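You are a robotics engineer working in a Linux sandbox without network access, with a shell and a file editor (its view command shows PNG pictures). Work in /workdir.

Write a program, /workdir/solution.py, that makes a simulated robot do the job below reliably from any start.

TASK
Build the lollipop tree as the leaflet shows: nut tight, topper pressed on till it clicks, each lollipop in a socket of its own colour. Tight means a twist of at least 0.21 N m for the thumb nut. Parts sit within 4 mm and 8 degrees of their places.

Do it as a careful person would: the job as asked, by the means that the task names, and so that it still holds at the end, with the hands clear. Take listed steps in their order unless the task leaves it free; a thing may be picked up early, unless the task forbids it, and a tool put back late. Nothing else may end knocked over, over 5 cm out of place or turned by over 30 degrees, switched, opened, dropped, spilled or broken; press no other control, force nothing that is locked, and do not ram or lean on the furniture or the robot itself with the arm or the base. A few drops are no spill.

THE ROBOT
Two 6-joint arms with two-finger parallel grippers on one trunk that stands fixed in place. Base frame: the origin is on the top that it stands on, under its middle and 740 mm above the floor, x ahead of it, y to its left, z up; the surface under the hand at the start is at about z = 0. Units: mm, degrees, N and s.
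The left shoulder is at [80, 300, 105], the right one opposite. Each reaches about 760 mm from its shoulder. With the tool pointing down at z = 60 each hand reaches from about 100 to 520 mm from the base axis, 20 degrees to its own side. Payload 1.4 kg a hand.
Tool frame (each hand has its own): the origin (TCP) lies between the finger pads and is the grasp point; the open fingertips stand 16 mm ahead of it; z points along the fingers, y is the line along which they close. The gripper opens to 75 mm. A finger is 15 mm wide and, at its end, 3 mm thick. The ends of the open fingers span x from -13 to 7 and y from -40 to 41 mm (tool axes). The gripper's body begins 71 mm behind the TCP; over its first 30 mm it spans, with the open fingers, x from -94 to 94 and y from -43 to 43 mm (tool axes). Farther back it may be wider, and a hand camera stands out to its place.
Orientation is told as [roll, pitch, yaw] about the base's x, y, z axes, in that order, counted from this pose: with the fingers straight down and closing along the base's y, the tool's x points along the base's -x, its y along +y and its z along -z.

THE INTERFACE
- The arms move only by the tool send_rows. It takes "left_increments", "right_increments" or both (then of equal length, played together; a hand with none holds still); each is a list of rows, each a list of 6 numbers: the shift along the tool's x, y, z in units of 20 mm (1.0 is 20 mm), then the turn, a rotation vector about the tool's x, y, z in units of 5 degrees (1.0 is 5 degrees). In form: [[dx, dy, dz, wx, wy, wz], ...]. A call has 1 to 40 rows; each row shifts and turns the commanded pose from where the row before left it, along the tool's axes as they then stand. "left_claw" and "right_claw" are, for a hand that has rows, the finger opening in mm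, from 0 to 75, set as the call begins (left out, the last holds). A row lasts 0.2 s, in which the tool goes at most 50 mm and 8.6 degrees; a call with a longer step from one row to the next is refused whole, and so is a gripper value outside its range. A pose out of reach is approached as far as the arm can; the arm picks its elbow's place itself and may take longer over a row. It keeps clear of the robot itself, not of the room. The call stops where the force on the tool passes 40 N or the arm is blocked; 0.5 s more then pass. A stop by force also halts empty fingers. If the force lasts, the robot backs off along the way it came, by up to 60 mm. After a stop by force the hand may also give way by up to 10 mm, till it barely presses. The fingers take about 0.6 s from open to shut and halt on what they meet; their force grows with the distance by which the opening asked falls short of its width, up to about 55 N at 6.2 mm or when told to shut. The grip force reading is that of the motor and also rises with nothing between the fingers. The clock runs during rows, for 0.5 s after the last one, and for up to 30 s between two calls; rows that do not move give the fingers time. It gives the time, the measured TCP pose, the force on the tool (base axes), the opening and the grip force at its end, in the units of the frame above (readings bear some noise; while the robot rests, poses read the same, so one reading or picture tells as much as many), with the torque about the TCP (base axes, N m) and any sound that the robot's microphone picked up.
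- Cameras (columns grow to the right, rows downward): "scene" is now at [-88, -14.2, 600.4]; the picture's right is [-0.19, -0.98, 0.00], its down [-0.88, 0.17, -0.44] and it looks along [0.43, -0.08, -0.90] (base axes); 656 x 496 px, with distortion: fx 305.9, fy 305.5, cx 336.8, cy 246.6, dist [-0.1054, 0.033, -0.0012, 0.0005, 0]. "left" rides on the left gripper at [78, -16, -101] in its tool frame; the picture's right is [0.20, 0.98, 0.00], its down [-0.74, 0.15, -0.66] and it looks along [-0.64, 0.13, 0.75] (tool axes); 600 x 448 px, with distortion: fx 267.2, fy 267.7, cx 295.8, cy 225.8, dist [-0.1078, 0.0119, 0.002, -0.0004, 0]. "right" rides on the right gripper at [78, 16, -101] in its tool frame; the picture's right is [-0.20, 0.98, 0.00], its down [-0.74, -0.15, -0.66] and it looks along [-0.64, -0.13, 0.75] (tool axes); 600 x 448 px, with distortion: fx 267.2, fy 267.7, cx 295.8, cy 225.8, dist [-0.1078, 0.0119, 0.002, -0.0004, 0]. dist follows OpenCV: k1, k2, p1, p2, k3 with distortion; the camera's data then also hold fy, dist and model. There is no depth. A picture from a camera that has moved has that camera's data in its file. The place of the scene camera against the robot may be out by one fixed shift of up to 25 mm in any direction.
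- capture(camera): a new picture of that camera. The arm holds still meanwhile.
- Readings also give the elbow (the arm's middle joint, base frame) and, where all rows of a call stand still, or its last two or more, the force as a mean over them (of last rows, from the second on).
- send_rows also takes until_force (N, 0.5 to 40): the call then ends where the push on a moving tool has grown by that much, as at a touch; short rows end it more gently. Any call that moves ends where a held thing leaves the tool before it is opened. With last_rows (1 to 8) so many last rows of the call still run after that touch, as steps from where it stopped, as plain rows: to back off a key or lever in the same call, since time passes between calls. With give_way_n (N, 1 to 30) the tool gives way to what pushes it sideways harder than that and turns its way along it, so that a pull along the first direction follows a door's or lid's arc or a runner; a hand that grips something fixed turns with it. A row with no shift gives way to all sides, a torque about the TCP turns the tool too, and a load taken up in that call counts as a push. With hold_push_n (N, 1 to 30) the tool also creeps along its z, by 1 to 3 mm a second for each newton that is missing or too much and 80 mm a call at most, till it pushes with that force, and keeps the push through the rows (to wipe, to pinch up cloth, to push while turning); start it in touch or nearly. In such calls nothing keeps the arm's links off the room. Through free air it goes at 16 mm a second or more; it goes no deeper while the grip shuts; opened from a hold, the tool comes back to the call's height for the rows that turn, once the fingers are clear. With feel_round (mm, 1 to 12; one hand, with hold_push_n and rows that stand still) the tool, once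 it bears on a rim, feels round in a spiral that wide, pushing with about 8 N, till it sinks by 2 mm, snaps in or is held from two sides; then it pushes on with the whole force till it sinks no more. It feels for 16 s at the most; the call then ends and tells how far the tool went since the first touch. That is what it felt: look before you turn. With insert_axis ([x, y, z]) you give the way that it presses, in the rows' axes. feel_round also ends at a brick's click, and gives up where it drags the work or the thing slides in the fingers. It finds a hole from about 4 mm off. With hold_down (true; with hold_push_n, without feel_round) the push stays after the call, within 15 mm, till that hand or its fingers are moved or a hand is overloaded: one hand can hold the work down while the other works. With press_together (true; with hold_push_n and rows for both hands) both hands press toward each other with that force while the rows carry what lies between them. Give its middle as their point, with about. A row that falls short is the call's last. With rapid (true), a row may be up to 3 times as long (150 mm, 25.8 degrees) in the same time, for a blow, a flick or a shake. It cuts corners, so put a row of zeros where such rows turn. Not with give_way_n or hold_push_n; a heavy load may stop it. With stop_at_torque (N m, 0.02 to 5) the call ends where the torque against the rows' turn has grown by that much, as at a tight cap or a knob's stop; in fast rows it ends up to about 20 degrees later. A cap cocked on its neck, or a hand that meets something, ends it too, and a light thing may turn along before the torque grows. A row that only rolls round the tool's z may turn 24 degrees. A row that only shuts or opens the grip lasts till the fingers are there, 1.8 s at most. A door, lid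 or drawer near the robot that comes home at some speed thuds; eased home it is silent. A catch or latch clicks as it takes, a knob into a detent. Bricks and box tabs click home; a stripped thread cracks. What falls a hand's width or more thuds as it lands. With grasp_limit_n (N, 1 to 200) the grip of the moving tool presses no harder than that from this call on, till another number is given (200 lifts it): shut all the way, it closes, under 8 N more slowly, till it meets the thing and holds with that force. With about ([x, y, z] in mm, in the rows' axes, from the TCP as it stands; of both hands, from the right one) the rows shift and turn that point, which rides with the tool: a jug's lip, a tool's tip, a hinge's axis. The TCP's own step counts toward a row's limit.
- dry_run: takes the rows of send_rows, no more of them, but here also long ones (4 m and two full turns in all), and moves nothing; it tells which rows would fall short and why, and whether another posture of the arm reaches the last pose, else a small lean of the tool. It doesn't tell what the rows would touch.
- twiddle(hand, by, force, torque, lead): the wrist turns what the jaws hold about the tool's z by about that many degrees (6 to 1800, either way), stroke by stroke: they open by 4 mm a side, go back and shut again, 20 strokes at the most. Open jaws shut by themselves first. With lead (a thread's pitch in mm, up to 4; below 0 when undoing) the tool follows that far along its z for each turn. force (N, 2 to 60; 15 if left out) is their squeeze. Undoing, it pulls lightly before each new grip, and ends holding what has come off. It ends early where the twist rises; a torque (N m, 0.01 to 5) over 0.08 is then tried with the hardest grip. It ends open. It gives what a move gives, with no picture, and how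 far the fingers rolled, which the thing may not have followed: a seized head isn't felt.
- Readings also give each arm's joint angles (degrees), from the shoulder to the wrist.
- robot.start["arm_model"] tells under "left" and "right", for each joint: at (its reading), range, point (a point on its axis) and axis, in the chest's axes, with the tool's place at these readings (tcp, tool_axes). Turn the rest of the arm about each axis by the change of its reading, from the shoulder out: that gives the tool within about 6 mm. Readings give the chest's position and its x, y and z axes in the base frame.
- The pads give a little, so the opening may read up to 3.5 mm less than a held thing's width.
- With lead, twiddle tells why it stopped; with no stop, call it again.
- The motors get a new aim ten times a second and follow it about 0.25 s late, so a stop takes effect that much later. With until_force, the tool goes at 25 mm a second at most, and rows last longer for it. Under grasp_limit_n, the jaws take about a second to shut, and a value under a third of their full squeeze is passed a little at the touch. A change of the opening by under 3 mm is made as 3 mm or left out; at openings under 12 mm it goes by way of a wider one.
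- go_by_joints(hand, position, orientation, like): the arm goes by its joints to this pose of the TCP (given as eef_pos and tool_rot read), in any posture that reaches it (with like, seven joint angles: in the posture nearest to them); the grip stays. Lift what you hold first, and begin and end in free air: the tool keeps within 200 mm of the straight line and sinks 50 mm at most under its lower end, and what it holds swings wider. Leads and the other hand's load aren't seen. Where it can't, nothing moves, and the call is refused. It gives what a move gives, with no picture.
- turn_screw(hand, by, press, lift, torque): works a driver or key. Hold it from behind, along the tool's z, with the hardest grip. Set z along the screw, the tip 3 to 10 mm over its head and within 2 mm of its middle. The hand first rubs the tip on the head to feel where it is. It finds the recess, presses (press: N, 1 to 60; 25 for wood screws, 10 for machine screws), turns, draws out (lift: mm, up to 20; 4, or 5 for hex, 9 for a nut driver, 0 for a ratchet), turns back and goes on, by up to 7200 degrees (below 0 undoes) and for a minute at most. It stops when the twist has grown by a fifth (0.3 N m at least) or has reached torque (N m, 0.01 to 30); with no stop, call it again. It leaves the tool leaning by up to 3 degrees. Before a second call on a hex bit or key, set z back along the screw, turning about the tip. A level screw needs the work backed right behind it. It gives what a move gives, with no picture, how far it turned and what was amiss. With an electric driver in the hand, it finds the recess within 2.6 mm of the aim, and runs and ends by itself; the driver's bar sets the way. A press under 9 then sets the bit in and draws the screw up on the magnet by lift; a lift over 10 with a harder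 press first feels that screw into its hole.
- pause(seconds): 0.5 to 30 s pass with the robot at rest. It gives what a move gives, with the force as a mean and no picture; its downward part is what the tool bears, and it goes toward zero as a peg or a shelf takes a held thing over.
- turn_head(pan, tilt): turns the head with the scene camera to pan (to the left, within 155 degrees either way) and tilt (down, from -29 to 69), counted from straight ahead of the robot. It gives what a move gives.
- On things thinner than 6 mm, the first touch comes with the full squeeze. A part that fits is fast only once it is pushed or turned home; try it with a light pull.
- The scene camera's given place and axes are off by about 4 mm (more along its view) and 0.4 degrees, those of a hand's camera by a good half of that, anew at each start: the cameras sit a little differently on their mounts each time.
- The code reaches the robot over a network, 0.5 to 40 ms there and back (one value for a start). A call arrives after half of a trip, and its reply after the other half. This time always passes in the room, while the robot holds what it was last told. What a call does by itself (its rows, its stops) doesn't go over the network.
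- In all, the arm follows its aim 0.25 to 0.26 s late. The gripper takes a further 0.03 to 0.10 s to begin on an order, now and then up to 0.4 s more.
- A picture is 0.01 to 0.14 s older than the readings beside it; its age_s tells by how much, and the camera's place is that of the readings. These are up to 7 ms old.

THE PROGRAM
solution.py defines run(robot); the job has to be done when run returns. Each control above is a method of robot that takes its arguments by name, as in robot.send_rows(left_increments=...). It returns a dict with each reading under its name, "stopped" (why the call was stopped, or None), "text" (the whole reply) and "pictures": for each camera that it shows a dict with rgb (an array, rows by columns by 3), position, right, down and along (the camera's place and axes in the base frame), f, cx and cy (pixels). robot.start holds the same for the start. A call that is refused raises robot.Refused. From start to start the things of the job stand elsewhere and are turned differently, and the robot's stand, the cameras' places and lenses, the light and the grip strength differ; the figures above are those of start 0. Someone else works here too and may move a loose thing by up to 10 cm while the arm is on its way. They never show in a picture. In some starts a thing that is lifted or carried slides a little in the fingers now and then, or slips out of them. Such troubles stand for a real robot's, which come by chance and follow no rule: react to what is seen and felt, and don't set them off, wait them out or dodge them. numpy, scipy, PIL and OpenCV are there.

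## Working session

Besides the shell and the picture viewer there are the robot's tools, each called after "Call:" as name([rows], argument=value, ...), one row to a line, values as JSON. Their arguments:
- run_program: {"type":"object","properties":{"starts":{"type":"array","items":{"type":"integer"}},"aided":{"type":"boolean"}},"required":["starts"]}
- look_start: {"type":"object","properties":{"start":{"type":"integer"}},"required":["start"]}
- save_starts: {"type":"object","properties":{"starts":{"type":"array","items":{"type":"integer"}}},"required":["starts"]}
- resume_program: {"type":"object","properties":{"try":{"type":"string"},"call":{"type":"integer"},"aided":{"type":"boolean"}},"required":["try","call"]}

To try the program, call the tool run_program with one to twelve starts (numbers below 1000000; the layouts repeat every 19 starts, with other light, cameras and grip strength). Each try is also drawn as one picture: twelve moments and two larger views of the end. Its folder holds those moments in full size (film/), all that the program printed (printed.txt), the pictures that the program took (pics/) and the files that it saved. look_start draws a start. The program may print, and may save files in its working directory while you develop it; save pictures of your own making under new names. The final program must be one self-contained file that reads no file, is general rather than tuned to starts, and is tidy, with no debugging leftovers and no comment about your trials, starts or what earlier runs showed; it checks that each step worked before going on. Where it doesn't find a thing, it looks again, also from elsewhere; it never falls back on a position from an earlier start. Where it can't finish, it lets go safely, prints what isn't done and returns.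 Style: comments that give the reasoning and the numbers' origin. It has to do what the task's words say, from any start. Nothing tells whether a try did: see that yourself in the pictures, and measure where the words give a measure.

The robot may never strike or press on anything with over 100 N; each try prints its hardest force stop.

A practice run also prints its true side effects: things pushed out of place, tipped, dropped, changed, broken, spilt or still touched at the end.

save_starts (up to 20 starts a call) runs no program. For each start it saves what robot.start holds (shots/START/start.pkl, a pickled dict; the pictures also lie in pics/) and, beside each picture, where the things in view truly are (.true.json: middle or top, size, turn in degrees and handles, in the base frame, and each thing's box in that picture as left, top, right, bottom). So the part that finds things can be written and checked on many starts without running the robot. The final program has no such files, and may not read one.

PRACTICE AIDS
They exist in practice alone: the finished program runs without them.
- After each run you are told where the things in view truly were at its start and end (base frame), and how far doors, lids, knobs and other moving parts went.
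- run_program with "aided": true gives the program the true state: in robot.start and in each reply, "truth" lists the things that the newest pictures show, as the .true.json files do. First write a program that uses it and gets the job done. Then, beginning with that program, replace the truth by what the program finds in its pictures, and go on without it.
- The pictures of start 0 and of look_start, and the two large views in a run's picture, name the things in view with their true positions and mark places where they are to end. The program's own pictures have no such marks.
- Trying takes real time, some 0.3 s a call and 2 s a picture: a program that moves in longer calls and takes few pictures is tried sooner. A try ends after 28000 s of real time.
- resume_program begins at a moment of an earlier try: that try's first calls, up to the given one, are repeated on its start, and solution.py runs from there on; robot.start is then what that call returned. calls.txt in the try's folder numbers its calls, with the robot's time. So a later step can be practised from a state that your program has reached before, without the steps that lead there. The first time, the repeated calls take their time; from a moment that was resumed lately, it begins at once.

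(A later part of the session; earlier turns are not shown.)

```bash
cd /workdir && cat src/30_arm.py src/40_camera.py
```

```text
# ----------------------------------------------------------------------------------------------
# Moving an arm
# ----------------------------------------------------------------------------------------------

class Trouble(Exception):
    """A step can't go on as it is."""


class NoWay(Trouble):
    """An arm is shut in, or its goal is."""


# About how far the hand goes (mm) for one degree of each joint.
LEVERS = np.array([8.0, 8, 7, 4.5, 3.5, 2.2])
# N m for each radian by which a joint is kept from its aim, as its readings show when it presses.
STIFFNESS = np.array([80.0, 80, 80, 10, 10, 10])


def spare(q, caution=1.0):
    """Degrees left before the nearest joint limit; -99 where there is no such posture.

    The elbow and the swing stay further from their ends, and the wrist 90 mm off the base's axis:
    near those, two joints do the same, and the controller might pick another posture than the one meant.
    """
    left = np.minimum(q - JOINT_LOW, JOINT_HIGH - q) - caution * np.array([0, 0, 11, 0, 10, 0])
    out = chain(q * [0, 1, 1, 1, 1, 1], 1)[4][..., 0, 3] - arm_foot(1)[0]
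    return np.where(out > 90, left.min(-1), -99.0)


BARRED = "the controller keeps the arm from going there"


class Arm:
    """One arm. Poses are true ones; joint angles q are those that the motors read."""

    def __init__(self, robot, name):
        self.robot, self.name, self.side = robot, name, 1 if name == "left" else -1
        self.forget()
        self.partner = None  # the other arm
        self.yaw_way = 0.0
        self.girth = 0.0  # added to the links' radii once they have touched something
        self.load, self.width = None, 0.0  # the thing held, posed in the tool frame, and its width between the pads
        self.way_back = None  # while the hand is in a tight place: the pose and opening with which it came in
        self.q = backward(read_pose(robot.start, name), self.side)
        self.note(robot.start)
        self.aim = self.read

    def correct(self, errors):
        """Takes the truth less what is given: for the joints, the camera's pose, the foot's place and lean."""
        self.zeros, self.mount = errors[:6], errors[6:12]
        self.stand = shift(arm_foot(self.side)) @ pose_of(np.r_[errors[12:], 0]) @ shift(-arm_foot(self.side))
        self.foot = arm_foot(self.side) + errors[12:15] * [1, 1, 0]

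    def forget(self):
        self.correct(np.zeros(17))
        self.doubt = 0.07  # error per mm of reach: 4 degrees, until the errors are known

    def note(self, reply):
        self.reply, self.read = reply, read_pose(reply, self.name)
        q = backward(self.read, self.side)
        if abs(q[0] - self.q[0]) > 0.2:
            self.yaw_way = np.sign(q[0] - self.q[0])
        self.q, self.opening = q, reply[self.name + "_opening"]
        self.force, self.torque = (np.array(reply[self.name + key]) for key in ("_wrist_force", "_wrist_torque"))

    def hang(self, q):
        """What sag and the base joint's play add to the read angles."""
        return sag(q, self.side) - [YAW_PLAY * self.yaw_way, 0, 0, 0, 0, 0]

    def tool(self, q):
        return self.stand @ forward(q + self.zeros + self.hang(q), self.side)

    @property
    def pose(self):
        return self.tool(self.q)

    @property
    def held(self):
        """The held thing, posed in the base frame."""
        return self.load.at(self.pose @ self.load.pose)

    def joints(self, poses):
        q = backward(inverse(self.stand) @ poses, self.side) - self.zeros
        return q - self.hang(q)

    def balls(self, q, hand):
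        middles, radii = arm_balls(q + self.zeros + self.hang(q), self.side, hand)
        radii[:-len(hand)] += self.girth
        return carry(self.stand, middles), radii + self.doubt * norm(middles - self.foot)

    def links(self):
        """The arm up to its wrist, as a thing that hides others."""
        middles, radii = arm_balls(self.q, self.side, np.zeros((0, 4)))
        return Thing("links", [rod(self.foot, self.foot + 190 * Z, 45), *map(ball, middles, 0.9 * radii)], np.eye(4))

    def as_seen(self):
        middles, radii = self.balls(self.q, hand_balls(self.opening, self.side))
        return Thing("arm", list(map(ball, middles, radii)), np.eye(4), name=self.name)

    def as_thing(self, q=None):
        """The arm in a few balls, with room to spare."""
        middles, radii = self.balls(self.q if q is None else q, hand_balls(self.opening, self.side))
        kept = []
        for middle, radius in zip(middles, np.maximum(radii, 25)):
            if all(norm(middle - other) > 25 for other, _ in kept):
                kept.append((middle, radius + 22))  # the controller halts an arm that far from the other
        return Thing("arm", [ball(*one) for one in kept], np.eye(4))

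    def play(self, aims, claw=None):
        """Sends the commanded pose through these aims; tells why it was stopped, if it was."""
        for first in range(0, len(aims), 40):
            part = np.array(aims[first:first + 40])
            steps = inverse(np.concatenate([self.aim[None], part[:-1]])) @ part
            call = {self.name + "_increments": [(step_of(s) / [20, 20, 20, 5, 5, 5]).tolist() for s in steps]}
            if claw is not None:
                call[self.name + "_claw"] = float(np.clip(claw, 0, 75))
            try:
                self.note(self.robot.send_rows(**call))
            except self.robot.Refused as refusal:
                raise Trouble(f"a move was refused: {refusal}")
            stopped = self.reply["stopped"] or (BARRED if "out of reach" in self.reply["text"] else None)
            self.aim = self.read if stopped else part[-1]
            if self.reply["stopped"]:  # the robot then sets both commanded poses to the measured ones
                self.partner.note(self.reply)
                self.partner.aim = self.partner.read
            # The pads give 3.5 mm at the most.
            if self.load and (self.opening < max(1, self.width - 6) or "left the tool" in (stopped or "")):
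                lost, self.load = self.load, None
                raise Trouble(f"the {lost.name} slipped out of the fingers")
            if "leant" in self.reply["text"]:  # no force is read for a link, so nothing stops it but this
                self.girth = min(self.girth + 6, 12)
                stopped = stopped or "the arm leant on something"
            if stopped:
                return stopped
        return None

    def claw(self, opening):
        return self.play([self.aim] * 2, opening)

    def sweep(self, stations, speed=1.0):
        """Goes through these joint angles, easing in and out at each so that no corner is cut."""
        aims, a = [], backward(self.aim, self.side)
        for b in stations:
            way = forward(a + (b - a) * np.linspace(0, 1, 101)[:, None], self.side)
            turned = np.degrees(norm(Rotation.from_matrix((inverse(way[:-1]) @ way[1:])[:, :3, :3]).as_rotvec()))
            # Full speed is 40 mm or 7.5 degrees a row, safely under the limits of 50 and 8.6.
            rows = np.r_[0, np.cumsum(np.maximum(norm(np.diff(way[:, :3, 3], axis=0)) / 40, turned / 7.5) + 1e-6)]
            n = int(np.ceil(rows[-1] / speed)) + 3
            pace = np.minimum(1, np.minimum(np.arange(n) + 1, n - np.arange(n)) / 4)
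            share = np.interp(np.cumsum(pace) / pace.sum() * rows[-1], rows, np.linspace(0, 1, 101))
            aims += list(forward(a + (b - a) * share[:, None], self.side))
            a = b
        stopped = self.play(aims + aims[-1:])
        if norm((self.aim - self.read)[:3, 3]) > 10:  # in free air the tool rests within 5 mm of its aim
            self.aim = self.read
        return stopped

    def line(self, pose, mm=12.0, keep_lag=False):
        """Goes straight to a pose. With keep_lag the aim stays as far ahead of the tool as it is."""
        q = self.joints(pose)
        goal = forward(q, self.side) @ (inverse(self.read) @ self.aim if keep_lag else np.eye(4))
        aims = between(self.aim, goal, mm, mm / 3)
        if spare(np.concatenate([[q], backward(aims, self.side)]), 0.1).min() < -2:
            raise Trouble("a straight move leaves the arm's reach")
        stopped = self.play([*aims, goal])
        if stopped is BARRED and norm(self.pose[:3, 3] - pose[:3, 3]) > 4:
            raise Trouble(BARRED)
        return None if stopped is BARRED else stopped

    def follow(self, poses):
        """Goes through poses that lie a row apart, as far as the joints' ranges allow."""
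        aims = forward(np.clip(self.joints(np.array([*poses, poses[-1]])), JOINT_LOW, JOINT_HIGH), self.side)
        return self.play([*between(self.aim, aims[0], 6, 3), *aims[1:]])

    @property
    def presses(self):
        """Whether the hand presses on something. In free air the joints' friction reads as 6 N at the most."""
        return norm(self.force) > 8

    def settle(self, pose, point=(0, 0, 0), within=0.6):
        """Takes up the joints' lag, till this point of the tool reads as where the pose puts it.

        That lag then stays in the commanded pose, so that moves from here start without it.
        Tells whether the hand got there without meeting something.
        """
        for tries_left in range(4, -1, -1):
            off = norm(carry(pose, [point]) - carry(self.pose, [point]))[0]
            there = off < within and norm(step_of(inverse(pose) @ self.pose)[3:]) < 1
            if there or not tries_left or self.presses or self.line(pose, 4, True):
                break
        if off > 2.5 and self.presses:
            return False
        self.aim = self.read
        return True

    def back_out(self):
        """Takes the hand straight back out of a tight place, opening it first if it holds nothing."""
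        if self.way_back:
            (pose, opening), self.way_back = self.way_back, None
            if not self.load and self.opening < opening - 2:
                self.line(self.pose)  # it stops pressing, so that it doesn't jump as the fingers open
                self.claw(opening)
            self.line(pose, 8 if self.load else 12)

    def lead(self, q, force, points):
        """By how much each joint's aim has to lead to press with a force (N, base axes) at points.

        The wrist is far softer than the arm, so an aim straight beyond the work would push askew.
        """
        torques = [np.sum(np.cross(points - F[..., :3, 3], force) * F[..., :3, axis], -1)
                   for F, axis in zip(chain(q, self.side), JOINT_AXES)]
        return np.degrees(np.stack(torques, -1) / 1000 / STIFFNESS)

    def press(self, rest, force, point):
        """Presses with a force at a point of the tool, over what it does with the aim rest."""
        q = backward(rest, self.side) + self.lead(self.q, force, carry(self.read, [point])[0])
        aim = forward(np.clip(q, JOINT_LOW, JOINT_HIGH), self.side)
        return self.play([*between(self.aim, aim, 8, 2), aim, aim])


class Space:
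    """Where an arm, with this opening and this load, is clear of the table and of these things."""

    TABLE_BONUS = 3.0  # the table's height is known better than any thing's place

    def __init__(self, arm, things, opening=None, load=None):
        self.arm, self.obstacles = arm, Obstacles(things)
        self.hand = hand_balls(arm.opening if opening is None else opening, arm.side)
        if load is not None:
            self.hand = np.r_[self.hand, load_balls(load)]
        self.rng, self.barred = np.random.default_rng(0), []

    def gap(self, q):
        if not len(q):
            return np.zeros(0)
        middles, radii = self.arm.balls(q, self.hand)
        table = (middles[..., 2] - radii).min(1) + self.TABLE_BONUS
        # The controller keeps the camera well off the own upper arm, and lets the fingers come nearer.
        hand = slice(-len(self.hand), None, 4)
        own = norm(middles[:, hand, None] - middles[:, None, :3]) - radii[..., hand, None] - radii[..., None, :3]
        own = np.minimum(own.min((1, 2)) + 15, own[:, 0].min(1) - 26)
        return np.min([self.obstacles.gap(middles, radii), table, own], 0)

    def way_gap(self, ways, wanted=True):
        """The least gap along each way (any array of lists of poses); -99 where the arm can't follow it.

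        Near a joint's limit, less of the gap is counted: there the tool can't be steered freely.
        """
        q = self.arm.joints(ways)
        left = spare(q).min(-1)
        gap, good = np.full(left.shape, -99.0), (left > 1.5) & wanted
        for step in np.moveaxis(q, -2, 0):
            gap[good] = np.minimum(np.where(gap[good] > -99, gap[good], 3 * left[good]), self.gap(step[good]))
            good = good & (gap > -3)
        return gap

    def route(self, goal, margin=14.0):
        """Stations from the present posture to the goal: straight, or by two random trees."""
        ends = np.array([np.clip(self.arm.q, JOINT_LOW, JOINT_HIGH), goal])
        end_gaps, end_spare = self.gap(ends), min(2.0, spare(ends).min() - 0.1)

        def free(a, b):
            q = a + (b - a) * np.linspace(0, 1, 2 + int(norm((b - a) * LEVERS) / 12))[:, None]
            # The ends may lie close to things; the margin grows from what they have.
            wanted = (end_gaps - 1 + 0.08 * norm((q[:, None] - ends) * LEVERS)).min(1)
            for place in self.barred:
                if norm((q - place) * LEVERS).min() < min(160, 0.8 * norm((ends - place) * LEVERS).min()):
                    return False
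            return (spare(q) >= end_spare).all() and (self.gap(q) >= np.minimum(margin, wanted)).all()

        if free(*ends):
            return [goal]
        trees = [[[ends[0]]], [[ends[1]]]]
        for attempt in range(900):
            own, other = trees[attempt % 2], trees[1 - attempt % 2]
            toward = own[self.rng.integers(len(own))][-1] + self.rng.normal(size=6) / LEVERS * self.rng.choice([40, 100, 220])
            toward[1] -= self.rng.uniform(0, 15)  # a raised shoulder is clear of most things
            branch = min(own, key=lambda path: norm((path[-1] - toward) * LEVERS))
            if not free(branch[-1], toward):
                continue
            own.append(branch + [toward])
            nearest = min(other, key=lambda path: norm((path[-1] - toward) * LEVERS))
            if free(toward, nearest[-1]):
                path = (own[-1] + nearest[::-1])[::1 if own is trees[0] else -1]
                stations, i = [], 0
                while i < len(path) - 1:
                    i = next(j for j in range(len(path) - 1, i, -1) if j == i + 1 or free(path[i], path[j]))
                    stations.append(path[i])
                return stations
        raise NoWay("no clear way for the arm")

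    def go(self, goal):
        """Takes the arm to a posture. Where the controller bars the way, it goes back and round that place."""
        start, speed = self.arm.q, 0.6 if self.arm.load else 1.0  # the slower pace keeps a load from creeping
        for _ in range(3):
            stopped = self.arm.sweep(self.route(goal), speed)
            if stopped is not BARRED or norm((self.arm.q - goal) * LEVERS) < 40:
                break
            place = self.arm.q
            self.arm.sweep(self.route(start), speed)
            self.barred.append(place)
        if stopped:
            raise Trouble(stopped if stopped is BARRED else "the arm met something on its way")


def load_balls(load):
    """Balls (in the tool frame) that cover a held thing."""
    balls = []
    for solid in load.solids:
        length, r = solid.half[2], solid.extent[0]
        if solid.skin:
            local = [(0, 0, 0, r)]
        elif r < 8:
            local = [(0, 0, z, r) for z in np.linspace(r - length, length - r, 2 + int(length / 4))]
        else:
            local = [(*p, 2) for z in np.linspace(2 - length, length - 2, 1 + int(length / 4))
                     for p in ring(r - 2, z, 6 + int(r / 2))] + [(0, 0, 2 - length, 2)]
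        local = np.array(local, float)
        balls.append(np.c_[carry(load.pose @ solid.pose, local[:, :3]), local[:, 3]])
    return np.concatenate(balls)


# ----------------------------------------------------------------------------------------------
# Cameras
# ----------------------------------------------------------------------------------------------

class Lens:
    """A camera's optics, with OpenCV's distortion. Points are in the camera's frame."""

    def __init__(self, picture):
        self.focus = np.array([picture["f"], picture["fy"]])
        self.middle = np.array([picture["cx"], picture["cy"]])
        self.dist = np.array(picture["dist"], float)
        self.size = np.array(picture["rgb"].shape[1::-1])

    def pixels(self, points):
        depth = points[..., 2]
        x, y = points[..., 0] / np.maximum(depth, 1e-3), points[..., 1] / np.maximum(depth, 1e-3)
        k1, k2, p1, p2, _ = self.dist
        rr = x * x + y * y
        radial = 1 + (k1 + k2 * np.minimum(rr, 3)) * np.minimum(rr, 3)  # the formula folds back outside the picture
        bent = np.stack([x * radial + 2 * p1 * x * y + p2 * (rr + 2 * x * x),
                         y * radial + p1 * (rr + 2 * y * y) + 2 * p2 * x * y], -1)
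        return np.where((depth > 1)[..., None], np.clip(bent * self.focus + self.middle, -9e3, 9e3), -9e3)

    def rays(self, pixels):
        flat = ((np.asarray(pixels, float) - self.middle) / self.focus).reshape(-1, 1, 2)
        flat = cv2.undistortPointsIter(flat, np.eye(3), self.dist, None, None, (cv2.TERM_CRITERIA_COUNT, 20, 0))
        return unit(np.c_[flat[:, 0], np.ones(len(flat))]).reshape(np.shape(pixels)[:-1] + (3,))


def sample(image, pixels, smooth=True):
    """The image's values at any array of pixels; zero outside it."""
    flat = pixels.reshape(-1, 2).astype(np.float32)
    padded = np.r_[flat, np.zeros((-len(flat) % 1024 or 1024, 2), np.float32)].reshape(-1, 1024, 2)
    values = cv2.remap(image, padded, None, cv2.INTER_LINEAR if smooth else cv2.INTER_NEAREST)
    return values.reshape((-1,) + image.shape[2:])[:len(flat)].reshape(pixels.shape[:-1] + image.shape[2:])


def unhidden(lens, mount, opening, pad):
    """The part of a hand camera's picture that the hand itself leaves free."""
    fingers = [[(x, s * (opening / 2 + y), z) for z, back, thick in rows for x in (back, 6.5) for y in (0, thick)]
               for s in (-1, 1) for rows in zip(FINGER, FINGER[1:])]
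    body = [(x, y, z) for x in (-94, -40, 8) for y in np.linspace(-52, 52, 5) for z in (-58, -95)]
    hidden = np.zeros(lens.size[::-1], np.uint8)
    for piece in fingers + [body]:
        cv2.fillConvexPoly(hidden, cv2.convexHull(lens.pixels(carry(inverse(mount), piece)).round().astype(np.int32)), 1)
    return 1 - cv2.dilate(hidden, cv2.getStructuringElement(cv2.MORPH_ELLIPSE, (2 * pad + 1,) * 2))


class View:
    """A picture and where its camera stood. Its owner is an arm or the head; the given arms may be in its way."""

    def __init__(self, picture, owner, arms):
        self.rgb, self.lens, self.owner = picture["rgb"], Lens(picture), owner
        self.links = [arm.links() for arm in arms]
        self.given = frame(picture["position"], picture["along"], picture["right"])
        self.on_hand = isinstance(owner, Arm)
        if self.on_hand:
            self.q, self.opening = owner.q + owner.hang(owner.q), owner.opening
            self.given = inverse(owner.read) @ self.given
        self.correct()

    def correct(self):
        """Places the camera by what is known of its errors by now."""
        self.pose = self.mount = mounted(self.given, self.owner.mount)
        self.free = np.ones(self.rgb.shape[:2], np.uint8)
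        if self.on_hand:
            self.tool = self.owner.stand @ forward(self.q + self.owner.zeros, self.owner.side)
            self.pose = self.tool @ self.mount
            # 5 mm of unknown mount move the fingers' image by 14 px.
            self.free = unhidden(self.lens, self.mount, self.opening, 16 if self.owner.doubt else 3)
        self.free[:2] = self.free[-2:] = self.free[:, :2] = self.free[:, -2:] = 0

    @property
    def eye(self):
        return self.pose[:3, 3]

    def pixels(self, points):
        return self.lens.pixels((points - self.eye) @ self.pose[:3, :3])

    def rays(self, pixels):
        return self.lens.rays(pixels) @ self.pose[:3, :3].T

    def scale(self, point):
        """Pixels to the millimetre at a point."""
        return self.lens.focus[0] / norm(point - self.eye)

    def sees(self, points):
        return sample(self.free, self.pixels(np.asarray(points, float)), False) > 0

    def colours(self, points):
        return sample(self.rgb, self.pixels(points)).astype(np.float32)


class Head:
    """The head with the scene camera."""

    name = "scene"

    def __init__(self, robot, arms):
        self.robot, self.arms, self.mount = robot, arms, np.zeros(6)

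    def look(self, pan):
        self.robot.turn_head(pan=float(pan), tilt=55)  # at this tilt the table's whole depth is in the picture
        return View(self.robot.capture(camera="scene")["pictures"]["scene"], self, self.arms)


def snap(arm):
    arm.last_view = View(arm.robot.capture(camera=arm.name)["pictures"][arm.name], arm, [arm])
    return arm.last_view


def mounted(given, error):
    return shift(error[:3]) @ given @ pose_of(np.r_[0, 0, 0, error[3:]])
```

```bash
cd /workdir && cat src/50_parts.py src/70_workplace.py src/75_planning.py
```

```text
# ----------------------------------------------------------------------------------------------
# The kit. Sizes (mm) were measured in calibrated pictures of the parts.
# ----------------------------------------------------------------------------------------------

STALKED, RINGS = ("lollipop", "topper"), ("short sleeve", "long sleeve", "nut")
HEIGHTS = {"base": 22, "short sleeve": 22, "large tier": 15.5, "long sleeve": 45.5, "small tier": 15.5, "nut": 13.5}
CHAMFER, SHOULDER, STUD_TOP = 112, 119.5, 150.5  # heights on the post
STACK_TOP = sum(HEIGHTS.values()) - HEIGHTS["nut"]
THREAD_TOP, PITCH = 128, 1.25  # over its thread the stud is plain, and the nut slides
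TOPPER_DEPTH = 8.5  # how far it goes onto the stud
SOCKET_LENGTH, SOCKET_DEPTH = 25, 21
RACK_TOP, RACK_CELL = 25, 48  # a rack has a hole in the middle of each square of this size


def lollipop(colour):
    """Head, twist of the wrapper, stick. Its origin is the head's middle; z runs down the stick."""
    solids = [ball((0, 0, 0), 12.6, colour), rod(12 * Z, 22.3 * Z, 2.5, colour, 5.3), rod(22.3 * Z, 77.2 * Z, 1.9, "white")]
    return Thing("lollipop", solids, colour=colour, name=colour + " lollipop")


def topper():
    """Ball, stem and foot, with axes like a lollipop's."""
    solids = [ball((0, 0, 0), 19.5, "pink"), rod(19 * Z, 36 * Z, 4.8, "white"), rod(36 * Z, 41 * Z, 4.8, "white", 8),
              rod(41 * Z, 52.3 * Z, 8, "white", 12.6)]
    return Thing("topper", solids, colour="pink")


def sleeve(kind):
    return Thing(kind, [rod(0 * Z, HEIGHTS[kind] * Z, 14, "red")], colour="red")


def nut():
    return Thing("nut", [rod(0 * Z, HEIGHTS["nut"] * Z, 15.9, "brass")], colour="brass")


def tier(kind):
    """Hub, disc and sockets, which lean out by 16 degrees. The hole's long side lies along x."""
    radius, colours = (82, ("red", "yellow") * 4) if kind == "large tier" else (52, ("green", "purple", "orange") * 2)
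    solids = [rod(3.5 * Z, HEIGHTS[kind] * Z, 13.5), rod(0 * Z, 3.5 * Z, radius, "white")]
    for k, colour in enumerate(colours):
        place = turn(2, 360 * k / len(colours)) @ shift((radius - 12, 0, 3.5)) @ turn(1, 16)
        solids.append(rod(*carry(place, [0 * Z, SOCKET_LENGTH * Z]), 5.9, colour))
    return Thing(kind, solids, colour="white")


def base():
    """Disc, its rise, the post (which mirrors the disc, so has no outline), its chamfer and the stud."""
    chamfer = block(shift(Z * (CHAMFER + SHOULDER) / 2), (16, 10, SHOULDER - CHAMFER), "steel")
    chamfer.corners[chamfer.corners[:, 2] > CHAMFER + 1, 0] *= 9 / 16
    solids = [rod(0 * Z, 11 * Z, 74.6, "red"), rod(11 * Z, HEIGHTS["base"] * Z, 70, None, 14),
              block(shift(Z * CHAMFER / 2), (16, 10, CHAMFER)), chamfer, rod(SHOULDER * Z, STUD_TOP * Z, 3.9)]
    return Thing("base", solids, colour="red")


def rack(length):
    return Thing("rack", [block(shift(RACK_TOP / 2 * Z), (length, 90, RACK_TOP), "pine")], colour="pine", name=f"{length} mm rack")


def leaflet():
    """The sheet, from its lower edge, and the wedge behind it."""
    solids = [block(turn(1, 22.4) @ shift((2, 0, 146)), (4, 420, 292), "white"), block(shift((90, 0, 60)), (80, 420, 120))]
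    return Thing("leaflet", solids, colour="white")


def length_of(thing):
    """From the ball's middle to the other end."""
    return thing.solids[-1].pose[2, 3] + thing.solids[-1].half[2]


def middle_of(thing):
    """The middle of the solid by which it is taken."""
    return (thing.pose @ thing.solids[0].pose)[:3, 3]


def end_of(thing):
    """The middle of the end that goes into or onto its place."""
    return thing.place + thing.axis * (length_of(thing) if thing.kind in STALKED else 0)


def width_of(thing, part=0):
    return 2 * thing.solids[part].extent[0]


# ----------------------------------------------------------------------------------------------
# The workplace
# ----------------------------------------------------------------------------------------------

TABLE_HALF = np.array([417, 620])
PARKED = np.array([0, -25, 75, 65, 0, 0.0])  # folded back, with the hand half a metre up


def kit():
    """The loose parts that the leaflet lists."""
    colours = ("red", "yellow") * 4 + ("green", "purple", "orange") * 2
    return [tier("large tier"), tier("small tier"), sleeve("short sleeve"), sleeve("long sleeve"), nut(), topper(),
            *map(lollipop, colours)]


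def slab(height):
    return Thing("slab", [block(np.eye(4), (4000, 4000, 2 * height))], np.eye(4))


class Workplace:
    """What is known of the table and of all that is on it."""

    def __init__(self, robot):
        self.arms = [Arm(robot, name) for name in ("left", "right")]
        self.arms[0].partner, self.arms[1].partner = self.arms[::-1]
        self.head, self.rng = Head(robot, self.arms), np.random.default_rng(0)
        self.room, self.things = [], []  # what can't move; what lies loose
        self.tree = []  # the base and the parts that are on it

    def known(self, without=()):
        return [thing for thing in self.room + self.things + self.tree if thing not in without]

    def hands(self):
        """The arms and their loads, as things that hide others."""
        return [arm.as_seen() for arm in self.arms] + [arm.held for arm in self.arms if arm.load]

    def space(self, arm, more=()):
        """An arm's room as things stand, with its load and the other arm."""
        return Space(arm, [*self.known(), *more, arm.partner.as_thing()], load=arm.load)

    def travel(self, arm, q):
        """Takes an arm to a posture, over the height of any lying thing that may have been moved."""
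        if spare(q, 0.1) < -2:
            raise Trouble("a place is out of the arm's reach")
        arm.way_back = None
        ends = arm.balls(np.array([arm.q, q]), Space(arm, [], load=arm.load).hand)
        lowest = (ends[0][..., 2] - ends[1]).min()
        self.space(arm, [slab(min(35, lowest - 2))] if lowest > 5 else []).go(q)

    def park(self, but=None):
        """Folds the arms back. One that shuts the other in goes first."""
        for arm in self.arms:
            if arm is not but and np.abs(arm.q - PARKED).max() > 5:
                try:
                    self.travel(arm, PARKED)
                except NoWay:
                    self.travel(arm.partner, PARKED)
                    self.travel(arm, PARKED)

    def on_table(self, points, margin=0):
        """Whether points lie on the table, and not under or behind the leaflet."""
        inside = (np.abs(carry(inverse(self.table), points)[..., :2]) < TABLE_HALF - margin).all(-1)
        for thing in self.things:
            if thing.kind == "leaflet":
                local = carry(inverse(thing.pose), points)
                inside &= (local[..., 0] < -8 - margin) | (np.abs(local[..., 1]) > thing.solids[0].half[1] + margin)
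        return inside

    def find_furniture(self, views, margin):
        """The table with the walls at its far and left edges, the base and the leaflet."""
        self.things, self.tree = [], [find_large(base(), views, [], norm(GRID - 300 * X) < 400)]
        if not self.tree[0]:
            raise Trouble("the base isn't in sight")
        # The base stands near the table's middle; that tells this table from its neighbour.
        _, self.table = best_place(from_above(views, ["wood"], 0)[0], TABLE_HALF, yaws=range(-4, 5), rim=40,
                                   allowed=norm(GRID - self.tree[0].place) < 50)
        walls = [block(shift((TABLE_HALF[0] + 500 - margin, 0, 0)), (1000, 4000, 4000)),
                 block(shift((0, TABLE_HALF[1] + 500 - margin, 0)), (4000, 1000, 4000)),
                 block(shift((0, -TABLE_HALF[1] - 650 + margin, 0)), (4000, 1000, 700))]  # the next table's things
        self.room = trunk([arm.foot for arm in self.arms], 12) + [Thing("wall", [wall], self.table) for wall in walls]
        found = find_large(leaflet(), views, self.room, self.on_table(GRID) & (GRID[..., 0] > self.tree[0].place[0] + 80))
        if not found:
            raise Trouble("the leaflet isn't in sight")
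        self.things.append(found)

    def missing(self):
        """The parts of the kit whose place isn't known."""
        parts = kit()
        for thing in self.things + self.tree + [arm.load for arm in self.arms if arm.load]:
            parts = [part for part in parts if part is not next((p for p in parts if p.name == thing.name), None)]
        return parts

    def find_parts(self, views, allowed=True):
        """Adds those of the missing things that these views show."""
        allowed = allowed & self.on_table(GRID)
        racks = [thing for thing in map(rack, (192, 144)) if all(thing.name != other.name for other in self.things)]
        for thing in [part for part in self.missing() if "tier" in part.kind]:
            found = find_large(thing, views, self.known(), allowed)
            self.things += [turn_by_hole(found, nearest_views(views, found.place, 4))] if found else []
        # Either rack may pass for the other, so the better match goes first.
        for thing in sorted(racks, key=lambda thing: -spot_large(thing, views, self.known(), allowed)[0]):
            found = find_large(thing, views, self.known(), allowed)
            self.things += [found] if found else []
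        small = [part for part in self.missing() if "tier" not in part.kind]
        for _, thing in find_small(small, views, self.known(), allowed) if small else []:
            if any(part.name == thing.name for part in self.missing()):
                self.things.append(thing)

    def overview(self, arm, most, more):
        """Hand camera views of an arm's side of the table, from postures that differ in every joint."""
        views, cells = [snap(arm)], GRID[::10, ::10] + 10 * Z
        cells = cells[self.on_table(cells) & (cells[..., 0] > 0)]
        q = self.rng.uniform([-110, -30, 40, 30, -45, -110], [110, 60, 130, 82, 45, 110], (12000, 6))
        cameras = arm.tool(q) @ views[0].mount
        good = np.flatnonzero((spare(q) > 5) & (cameras[:, 2, 2] < -0.65) & (cameras[:, 2, 3] < 400))
        good = good[self.space(arm, more).gap(q[good]) > 15][:700]
        q, cameras = q[good], cameras[good]
        local = carry(inverse(cameras), cells)
        # A cell counts where it is in the picture, near enough and seen from more than 36 degrees up.
        shown = (sample(views[0].free, views[0].lens.pixels(local), False) * np.clip((650 - norm(local)) / 250, 0, 1)
                 * (norm(local) < 1.7 * cameras[:, 2, 3:]))
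        own_side, count, chosen = 1 / (1 + np.exp(-arm.side * cells[:, 1] / 80)), np.zeros(len(cells)), []
        while len(chosen) < min(most, len(q)):
            gain = shown @ (own_side * (0.6**count + 0.02)) + 1e-6
            if chosen:
                gain *= np.minimum(1, norm((q[:, None] - q[chosen]) / [75, 45, 45, 38, 45, 105]).min(1))
            chosen.append(gain.argmax())
            count += shown[chosen[-1]]
        while chosen:
            k = chosen.pop(np.argmin(norm(q[chosen] - arm.q)))
            try:
                self.space(arm, more).go(q[k])
                views.append(snap(arm))
            except Trouble:
                continue
        self.space(arm, more).go(PARKED)
        return views

    def viewpoints(self, arm, points, distances, elevations, more=()):
        """Postures in which an arm's camera has all these points in its picture, with the camera's place at each."""
        n, view = 50000, arm.last_view
        up = np.radians(self.rng.uniform(*elevations, n))[:, None]
        ahead = heading(self.rng.uniform(0, 360, n)) * np.cos(up) - Z * np.sin(up)
        eyes = np.mean(points, 0) - ahead * self.rng.uniform(*distances, (n, 1))
        cameras = frame(eyes, ahead + self.rng.normal(size=(n, 3)) * 0.3, self.rng.normal(size=(n, 3)))
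        q = arm.joints(cameras @ inverse(view.mount))
        free = cv2.erode(unhidden(view.lens, view.mount, arm.opening, 3), np.ones((41, 41)), borderValue=0)
        good = (spare(q) > 4) & sample(free, view.lens.pixels(carry(inverse(cameras), points)), False).all(1)
        q, eyes = q[good][:500], eyes[good][:500]
        clear = self.space(arm, [slab(35), *more]).gap(q) > 14
        return q[clear], eyes[clear]

    def look_at(self, point, n, distances=(150, 220), elevations=(35, 85), arms=None):
        """Up to n close views of a point from each arm that can get them, from different sides."""
        views, tried = [], []
        for arm in arms or self.arms:
            self.park(but=arm)
            q, eyes = self.viewpoints(arm, [point], distances, elevations)
            for _ in range(min(n, len(q))):
                apart = np.min([angle(eyes - point, eye - point) for eye in tried] + [np.full(len(q), 50)], 0)
                best = (apart - norm((q - arm.q) * LEVERS) / 60).argmax()
                tried.append(eyes[best])
                try:
                    self.travel(arm, q[best])
                    views.append(snap(arm))
                except Trouble:
                    continue
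        return views

    def survey(self):
        """Looks over the table, calibrates the arms and cameras by what they see, and finds all things."""
        self.head.mount = np.zeros(6)
        for arm in self.arms:  # straight up and back from where they wait, which is clear of everything
            arm.forget()
            arm.sweep([arm.q - [0, 25, 0, 0, 0, 0], np.r_[arm.q[0], PARKED[1:]]])
        views = [self.head.look(pan) for pan in (40, -40, 0)]
        # The head's camera may be out by 25 mm. Till the things are known, the arms keep above a
        # lollipop that stands in its rack, and wide of the post and the leaflet.
        self.find_furniture(views, 25)
        unknown = [slab(100), Thing("post", [rod(0 * Z, 160 * Z, 50)], self.tree[0].pose),
                   Thing("leaflet", [block(turn(1, 22) @ shift((80, 0, 160)), (210, 490, 330))], self.things[0].pose)]
        for arm in self.arms:
            views += self.overview(arm, 12, unknown)
        self.calibration = Calibration(self.arms, self.head, views)
        self.calibration.by_spots()
        for reaches in ((8, 5, 3, 2), (3, 1.5)):
            self.find_furniture(views, 5)
            self.find_parts(views)
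            miss = self.calibration.by_things([t for t in self.tree + self.things if t.kind not in ("leaflet", "rack")], reaches)
        if miss > 1:
            raise Trouble("the cameras' pictures don't agree with one another")

    def gone(self, thing, views):
        """Whether these views have a clear sight of a thing's place, and it isn't there."""
        views = [view for view in nearest_views(views, middle_of(thing), 4) if view.scale(thing.place) > 0.45]
        fit = refit(thing, views, self.known([thing]), (4, 2))
        return fit.count.sum() >= 25 and max(belief(thing, fit), fit.quality * ("tier" not in thing.kind)) < 0.2

    def update(self, views):
        """Takes things that have gone off the map, and enters those that the views show."""
        if views:
            gone = [thing for thing in self.things if thing.kind != "leaflet" and self.gone(thing, views)]
            self.things = [thing for thing in self.things if thing not in gone]
            self.find_parts(views, np.any([view.sees(GRID) for view in views], 0))
            # No search goes after a rack, so the arms keep clear of its old place till they know a new one.
            self.things += [t for t in gone if t.kind == "rack" and all(t.name != other.name for other in self.things)]

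    def search(self, near=None):
        """Looks for the missing things: round a point, then on the tree, then over the whole table."""
        if near is not None:
            views = []
            for arm in sorted(self.arms, key=lambda arm: norm(arm.foot - near)):
                views += self.look_at(near, 3, (240, 330), (50, 85), [arm]) if len(views) < 3 else []
            self.update(views)
        if self.missing() and len(self.tree) > 2:  # it may have fallen onto a tier
            self.update(self.look_at(self.tree[0].place + 90 * Z, 3, (220, 290), (30, 70)))
        if self.missing():
            self.park()
            views = [self.head.look(pan) for pan in (40, -40, 0)]
            for arm in self.arms:
                views += self.overview(arm, 7, [slab(100)])
            self.update(views)


# ----------------------------------------------------------------------------------------------
# Choosing how to hold a thing
# ----------------------------------------------------------------------------------------------

TURNS = turn(2, np.arange(0, 360, 10.0))
FLIP = turn(0, 180)
LEAST_GAP = 1.5  # the hand's balls are that much too large in places
HOVER = 62  # from this height a thing is looked at, and to this it is lifted: it clears a rack's hole
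LIFTS = np.array([0, 18, 40, HOVER])
TILTS = (-30, -20, -12, 12, 20, 26, 32)  # upright, the hand's body would be over the hole, in the post's way
BODY, STICK = 0, -1  # the solids by which a thing may be taken


def hold(thing, slant):
    """A thing's pose in the tool frame, with its axis slanting by this angle from the fingers to the camera."""
    if thing.kind in STALKED:  # a lollipop's head lies 13 mm over the table, and the tips stay 3.5 mm over it
        return shift((-2.5, 0, 6 if thing.kind == "lollipop" else 3)) @ turn(1, slant)
    # The tips reach 13 mm down a sleeve, and to 2.5 mm over the table or the tier's disc.
    floor = max(HEIGHTS[thing.kind] - 13, 6 if "tier" in thing.kind else 2.5)
    tilt = np.radians(180 - slant)
    return shift((-1, 0, 10)) @ turn(1, slant) @ shift(-(floor + 5.5 * np.cos(tilt) + 4 * abs(np.sin(tilt))) * Z)


def holds(thing):
    """The holds in which a thing can be fitted, and what each costs (as mm of gap).

    A stick has to point to the camera's side, to be seen, and the nearer it lies to the fingers'
    line, the less of its tip's place is lost when the ball turns in the pads. The steepest holds
    on a ring serve for one that has fallen over.
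    """
    if thing.kind in STALKED:
        slants = np.array([48, 53, 58, 64, 71])
        return np.array([hold(thing, slant) for slant in slants]), np.abs(slants - 54) / 6
    tilts = np.array(TILTS + (-52, -42, 42, 52) * (thing.kind in RINGS))
    return np.array([hold(thing, 180 - tilt) for tilt in tilts]), np.abs(tilts) / 12 + 5 * (np.abs(tilts) > 40)


def stances(thing):
    """The thing's pose, with a round one's x turned downward; a ring also end for end."""
    if "tier" in thing.kind:
        return thing.pose[None]
    pose = frame(thing.place, thing.axis, X if abs(thing.axis[2]) > 0.9 else -Z)
    return np.array([pose, end_for_end(thing.at(pose))] if thing.kind in RINGS else [pose])


def end_for_end(thing):
    return thing.pose @ shift(HEIGHTS[thing.kind] * Z) @ FLIP


def handles(thing):
    return (BODY, STICK) if thing.kind == "lollipop" else (BODY,)


def racked(thing):
    return thing.kind == "lollipop" and thing.axis[2] < -0.85


def to_hole(thing, rack):
    """The way from where a stick enters a rack's top to the nearest hole."""
    entry = carry(inverse(rack.pose), [thing.place + thing.axis * (RACK_TOP - thing.place[2]) / thing.axis[2]])[0]
    return rack.pose[:3, :2] @ (RACK_CELL / 2 - (entry[:2] + rack.solids[0].half[0] * X[:2]) % RACK_CELL)


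def wedged_in(thing, others):
    """The rack in whose wood a lollipop's stick is wedged, or None. A free stick is within 3 mm of a hole's middle."""
    racks = [other for other in others if other.kind == "rack" and racked(thing) and other.distance(end_of(thing)) < 0]
    return next((rack for rack in racks if norm(to_hole(thing, rack)) > 6), None)


def approaches(grasps, out):
    """For any array of grasp poses, the poses by which the hand comes to each and leaves it."""
    return shift(LIFTS[:, None] * out[..., None, :]) @ grasps[..., None, :, :]


def rest_of(thing, part):
    """What the fingers have to miss on the thing that they take by this part."""
    solids = thing.solids[:STICK] if part == STICK else thing.solids[1 if thing.kind in STALKED else 2:]
    return [Thing("rest", solids, thing.pose)] if solids else []


def fitting_grasps(thing, poses):
    """For any array of a thing's poses, the tool's in each hold and at each turn about its axis."""
    return poses[..., None, None, :, :] @ TURNS @ inverse(holds(thing)[0])[:, None]


def any_grasps(thing, part):
    """All the ways to take a thing that will do for laying it down elsewhere."""
    pose = stances(thing)[0]
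    if part == STICK:  # the tips reach 4 mm past it
        held = np.array([shift((-1, 0, 11.5)) @ turn(1, slant) @ shift(-along * Z)
                         for slant in (-130, -110, -90, -70, -50, 50, 70, 90, 110, 130) for along in (33, 44, 55, 66)])
        return (pose @ TURNS @ inverse(held)[:, None]).reshape(-1, 4, 4)
    grasps = [fitting_grasps(thing, pose)]
    if racked(thing):
        grasps.append(pose @ TURNS @ inverse(np.array([hold(thing, slant) for slant in (-70, -50, -25, 0, 25)]))[:, None])
    elif thing.kind in STALKED:  # a ball is the same from all sides; a finger that leans sideways can't reach as deep
        held = np.array([shift((0, 0, 3.5 * (roll != 0))) @ hold(thing, 180 - tilt) @ turn(0, roll)
                         for tilt in range(-60, 46, 15) for roll in (-24, -12, 0, 12, 24)])
        grasps.append(shift(thing.place) @ turn(2, bearing(thing.axis)) @ TURNS @ inverse(held)[:, None])
    return np.concatenate(grasps).reshape(-1, 4, 4)


def askew(thing, grasps, part):
    """What grasps cost whose pads don't bear squarely on the band round a lying ball."""
    if thing.kind not in STALKED or racked(thing):
        return 0
    return 20 * np.abs(grasps[..., 2, 1]) + 6 * np.abs(grasps[..., :3, 1] @ thing.axis) + 7 * (part == STICK)


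class Goal:
    """Where a thing belongs: its pose on a part of the tree, and from what height over that it begins.

    A part on the post may be let go a little early, to slide the rest, where the post's top would
    meet the hand. mark is the solid on the same part by which a stalk's end is lined up.
    """

    def __init__(self, thing, parent, pose, start, slides=(0,), mark=None):
        self.thing, self.parent, self.pose, self.start, self.slides, self.mark = thing, parent, pose, start, slides, mark

    @property
    def seat(self):
        return self.parent.pose @ self.pose

    @property
    def out(self):
        return self.seat[:3, 2] * (-1 if self.thing.kind in STALKED else 1)

    def at(self, height):
        return shift(np.asarray(height, float)[..., None] * self.out) @ self.seat

    def height_of(self, thing):
        return (thing.place - self.seat[:3, 3]) @ self.out

    def rate(self, space, held, turns=TURNS):
        """For each hold and each turn about the thing's axis, a score (-99 if it won't do) and the slide."""
        scores, slides = np.full((len(held), len(turns)), -99.0), np.zeros((len(held), len(turns)))
        for slide in self.slides:
            heights = np.linspace(slide, self.start + 8, 2 + int((self.start + 8 - slide) / 22))
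            gaps = space.way_gap(self.at(heights) @ (turns @ inverse(held)[:, None])[:, :, None], scores < 0)
            score = np.where(gaps > LEAST_GAP, np.minimum(gaps, 12) + (40 - slide) / 5, -99)
            slides[score > scores], scores = slide, np.maximum(score, scores)
        return scores, slides
```

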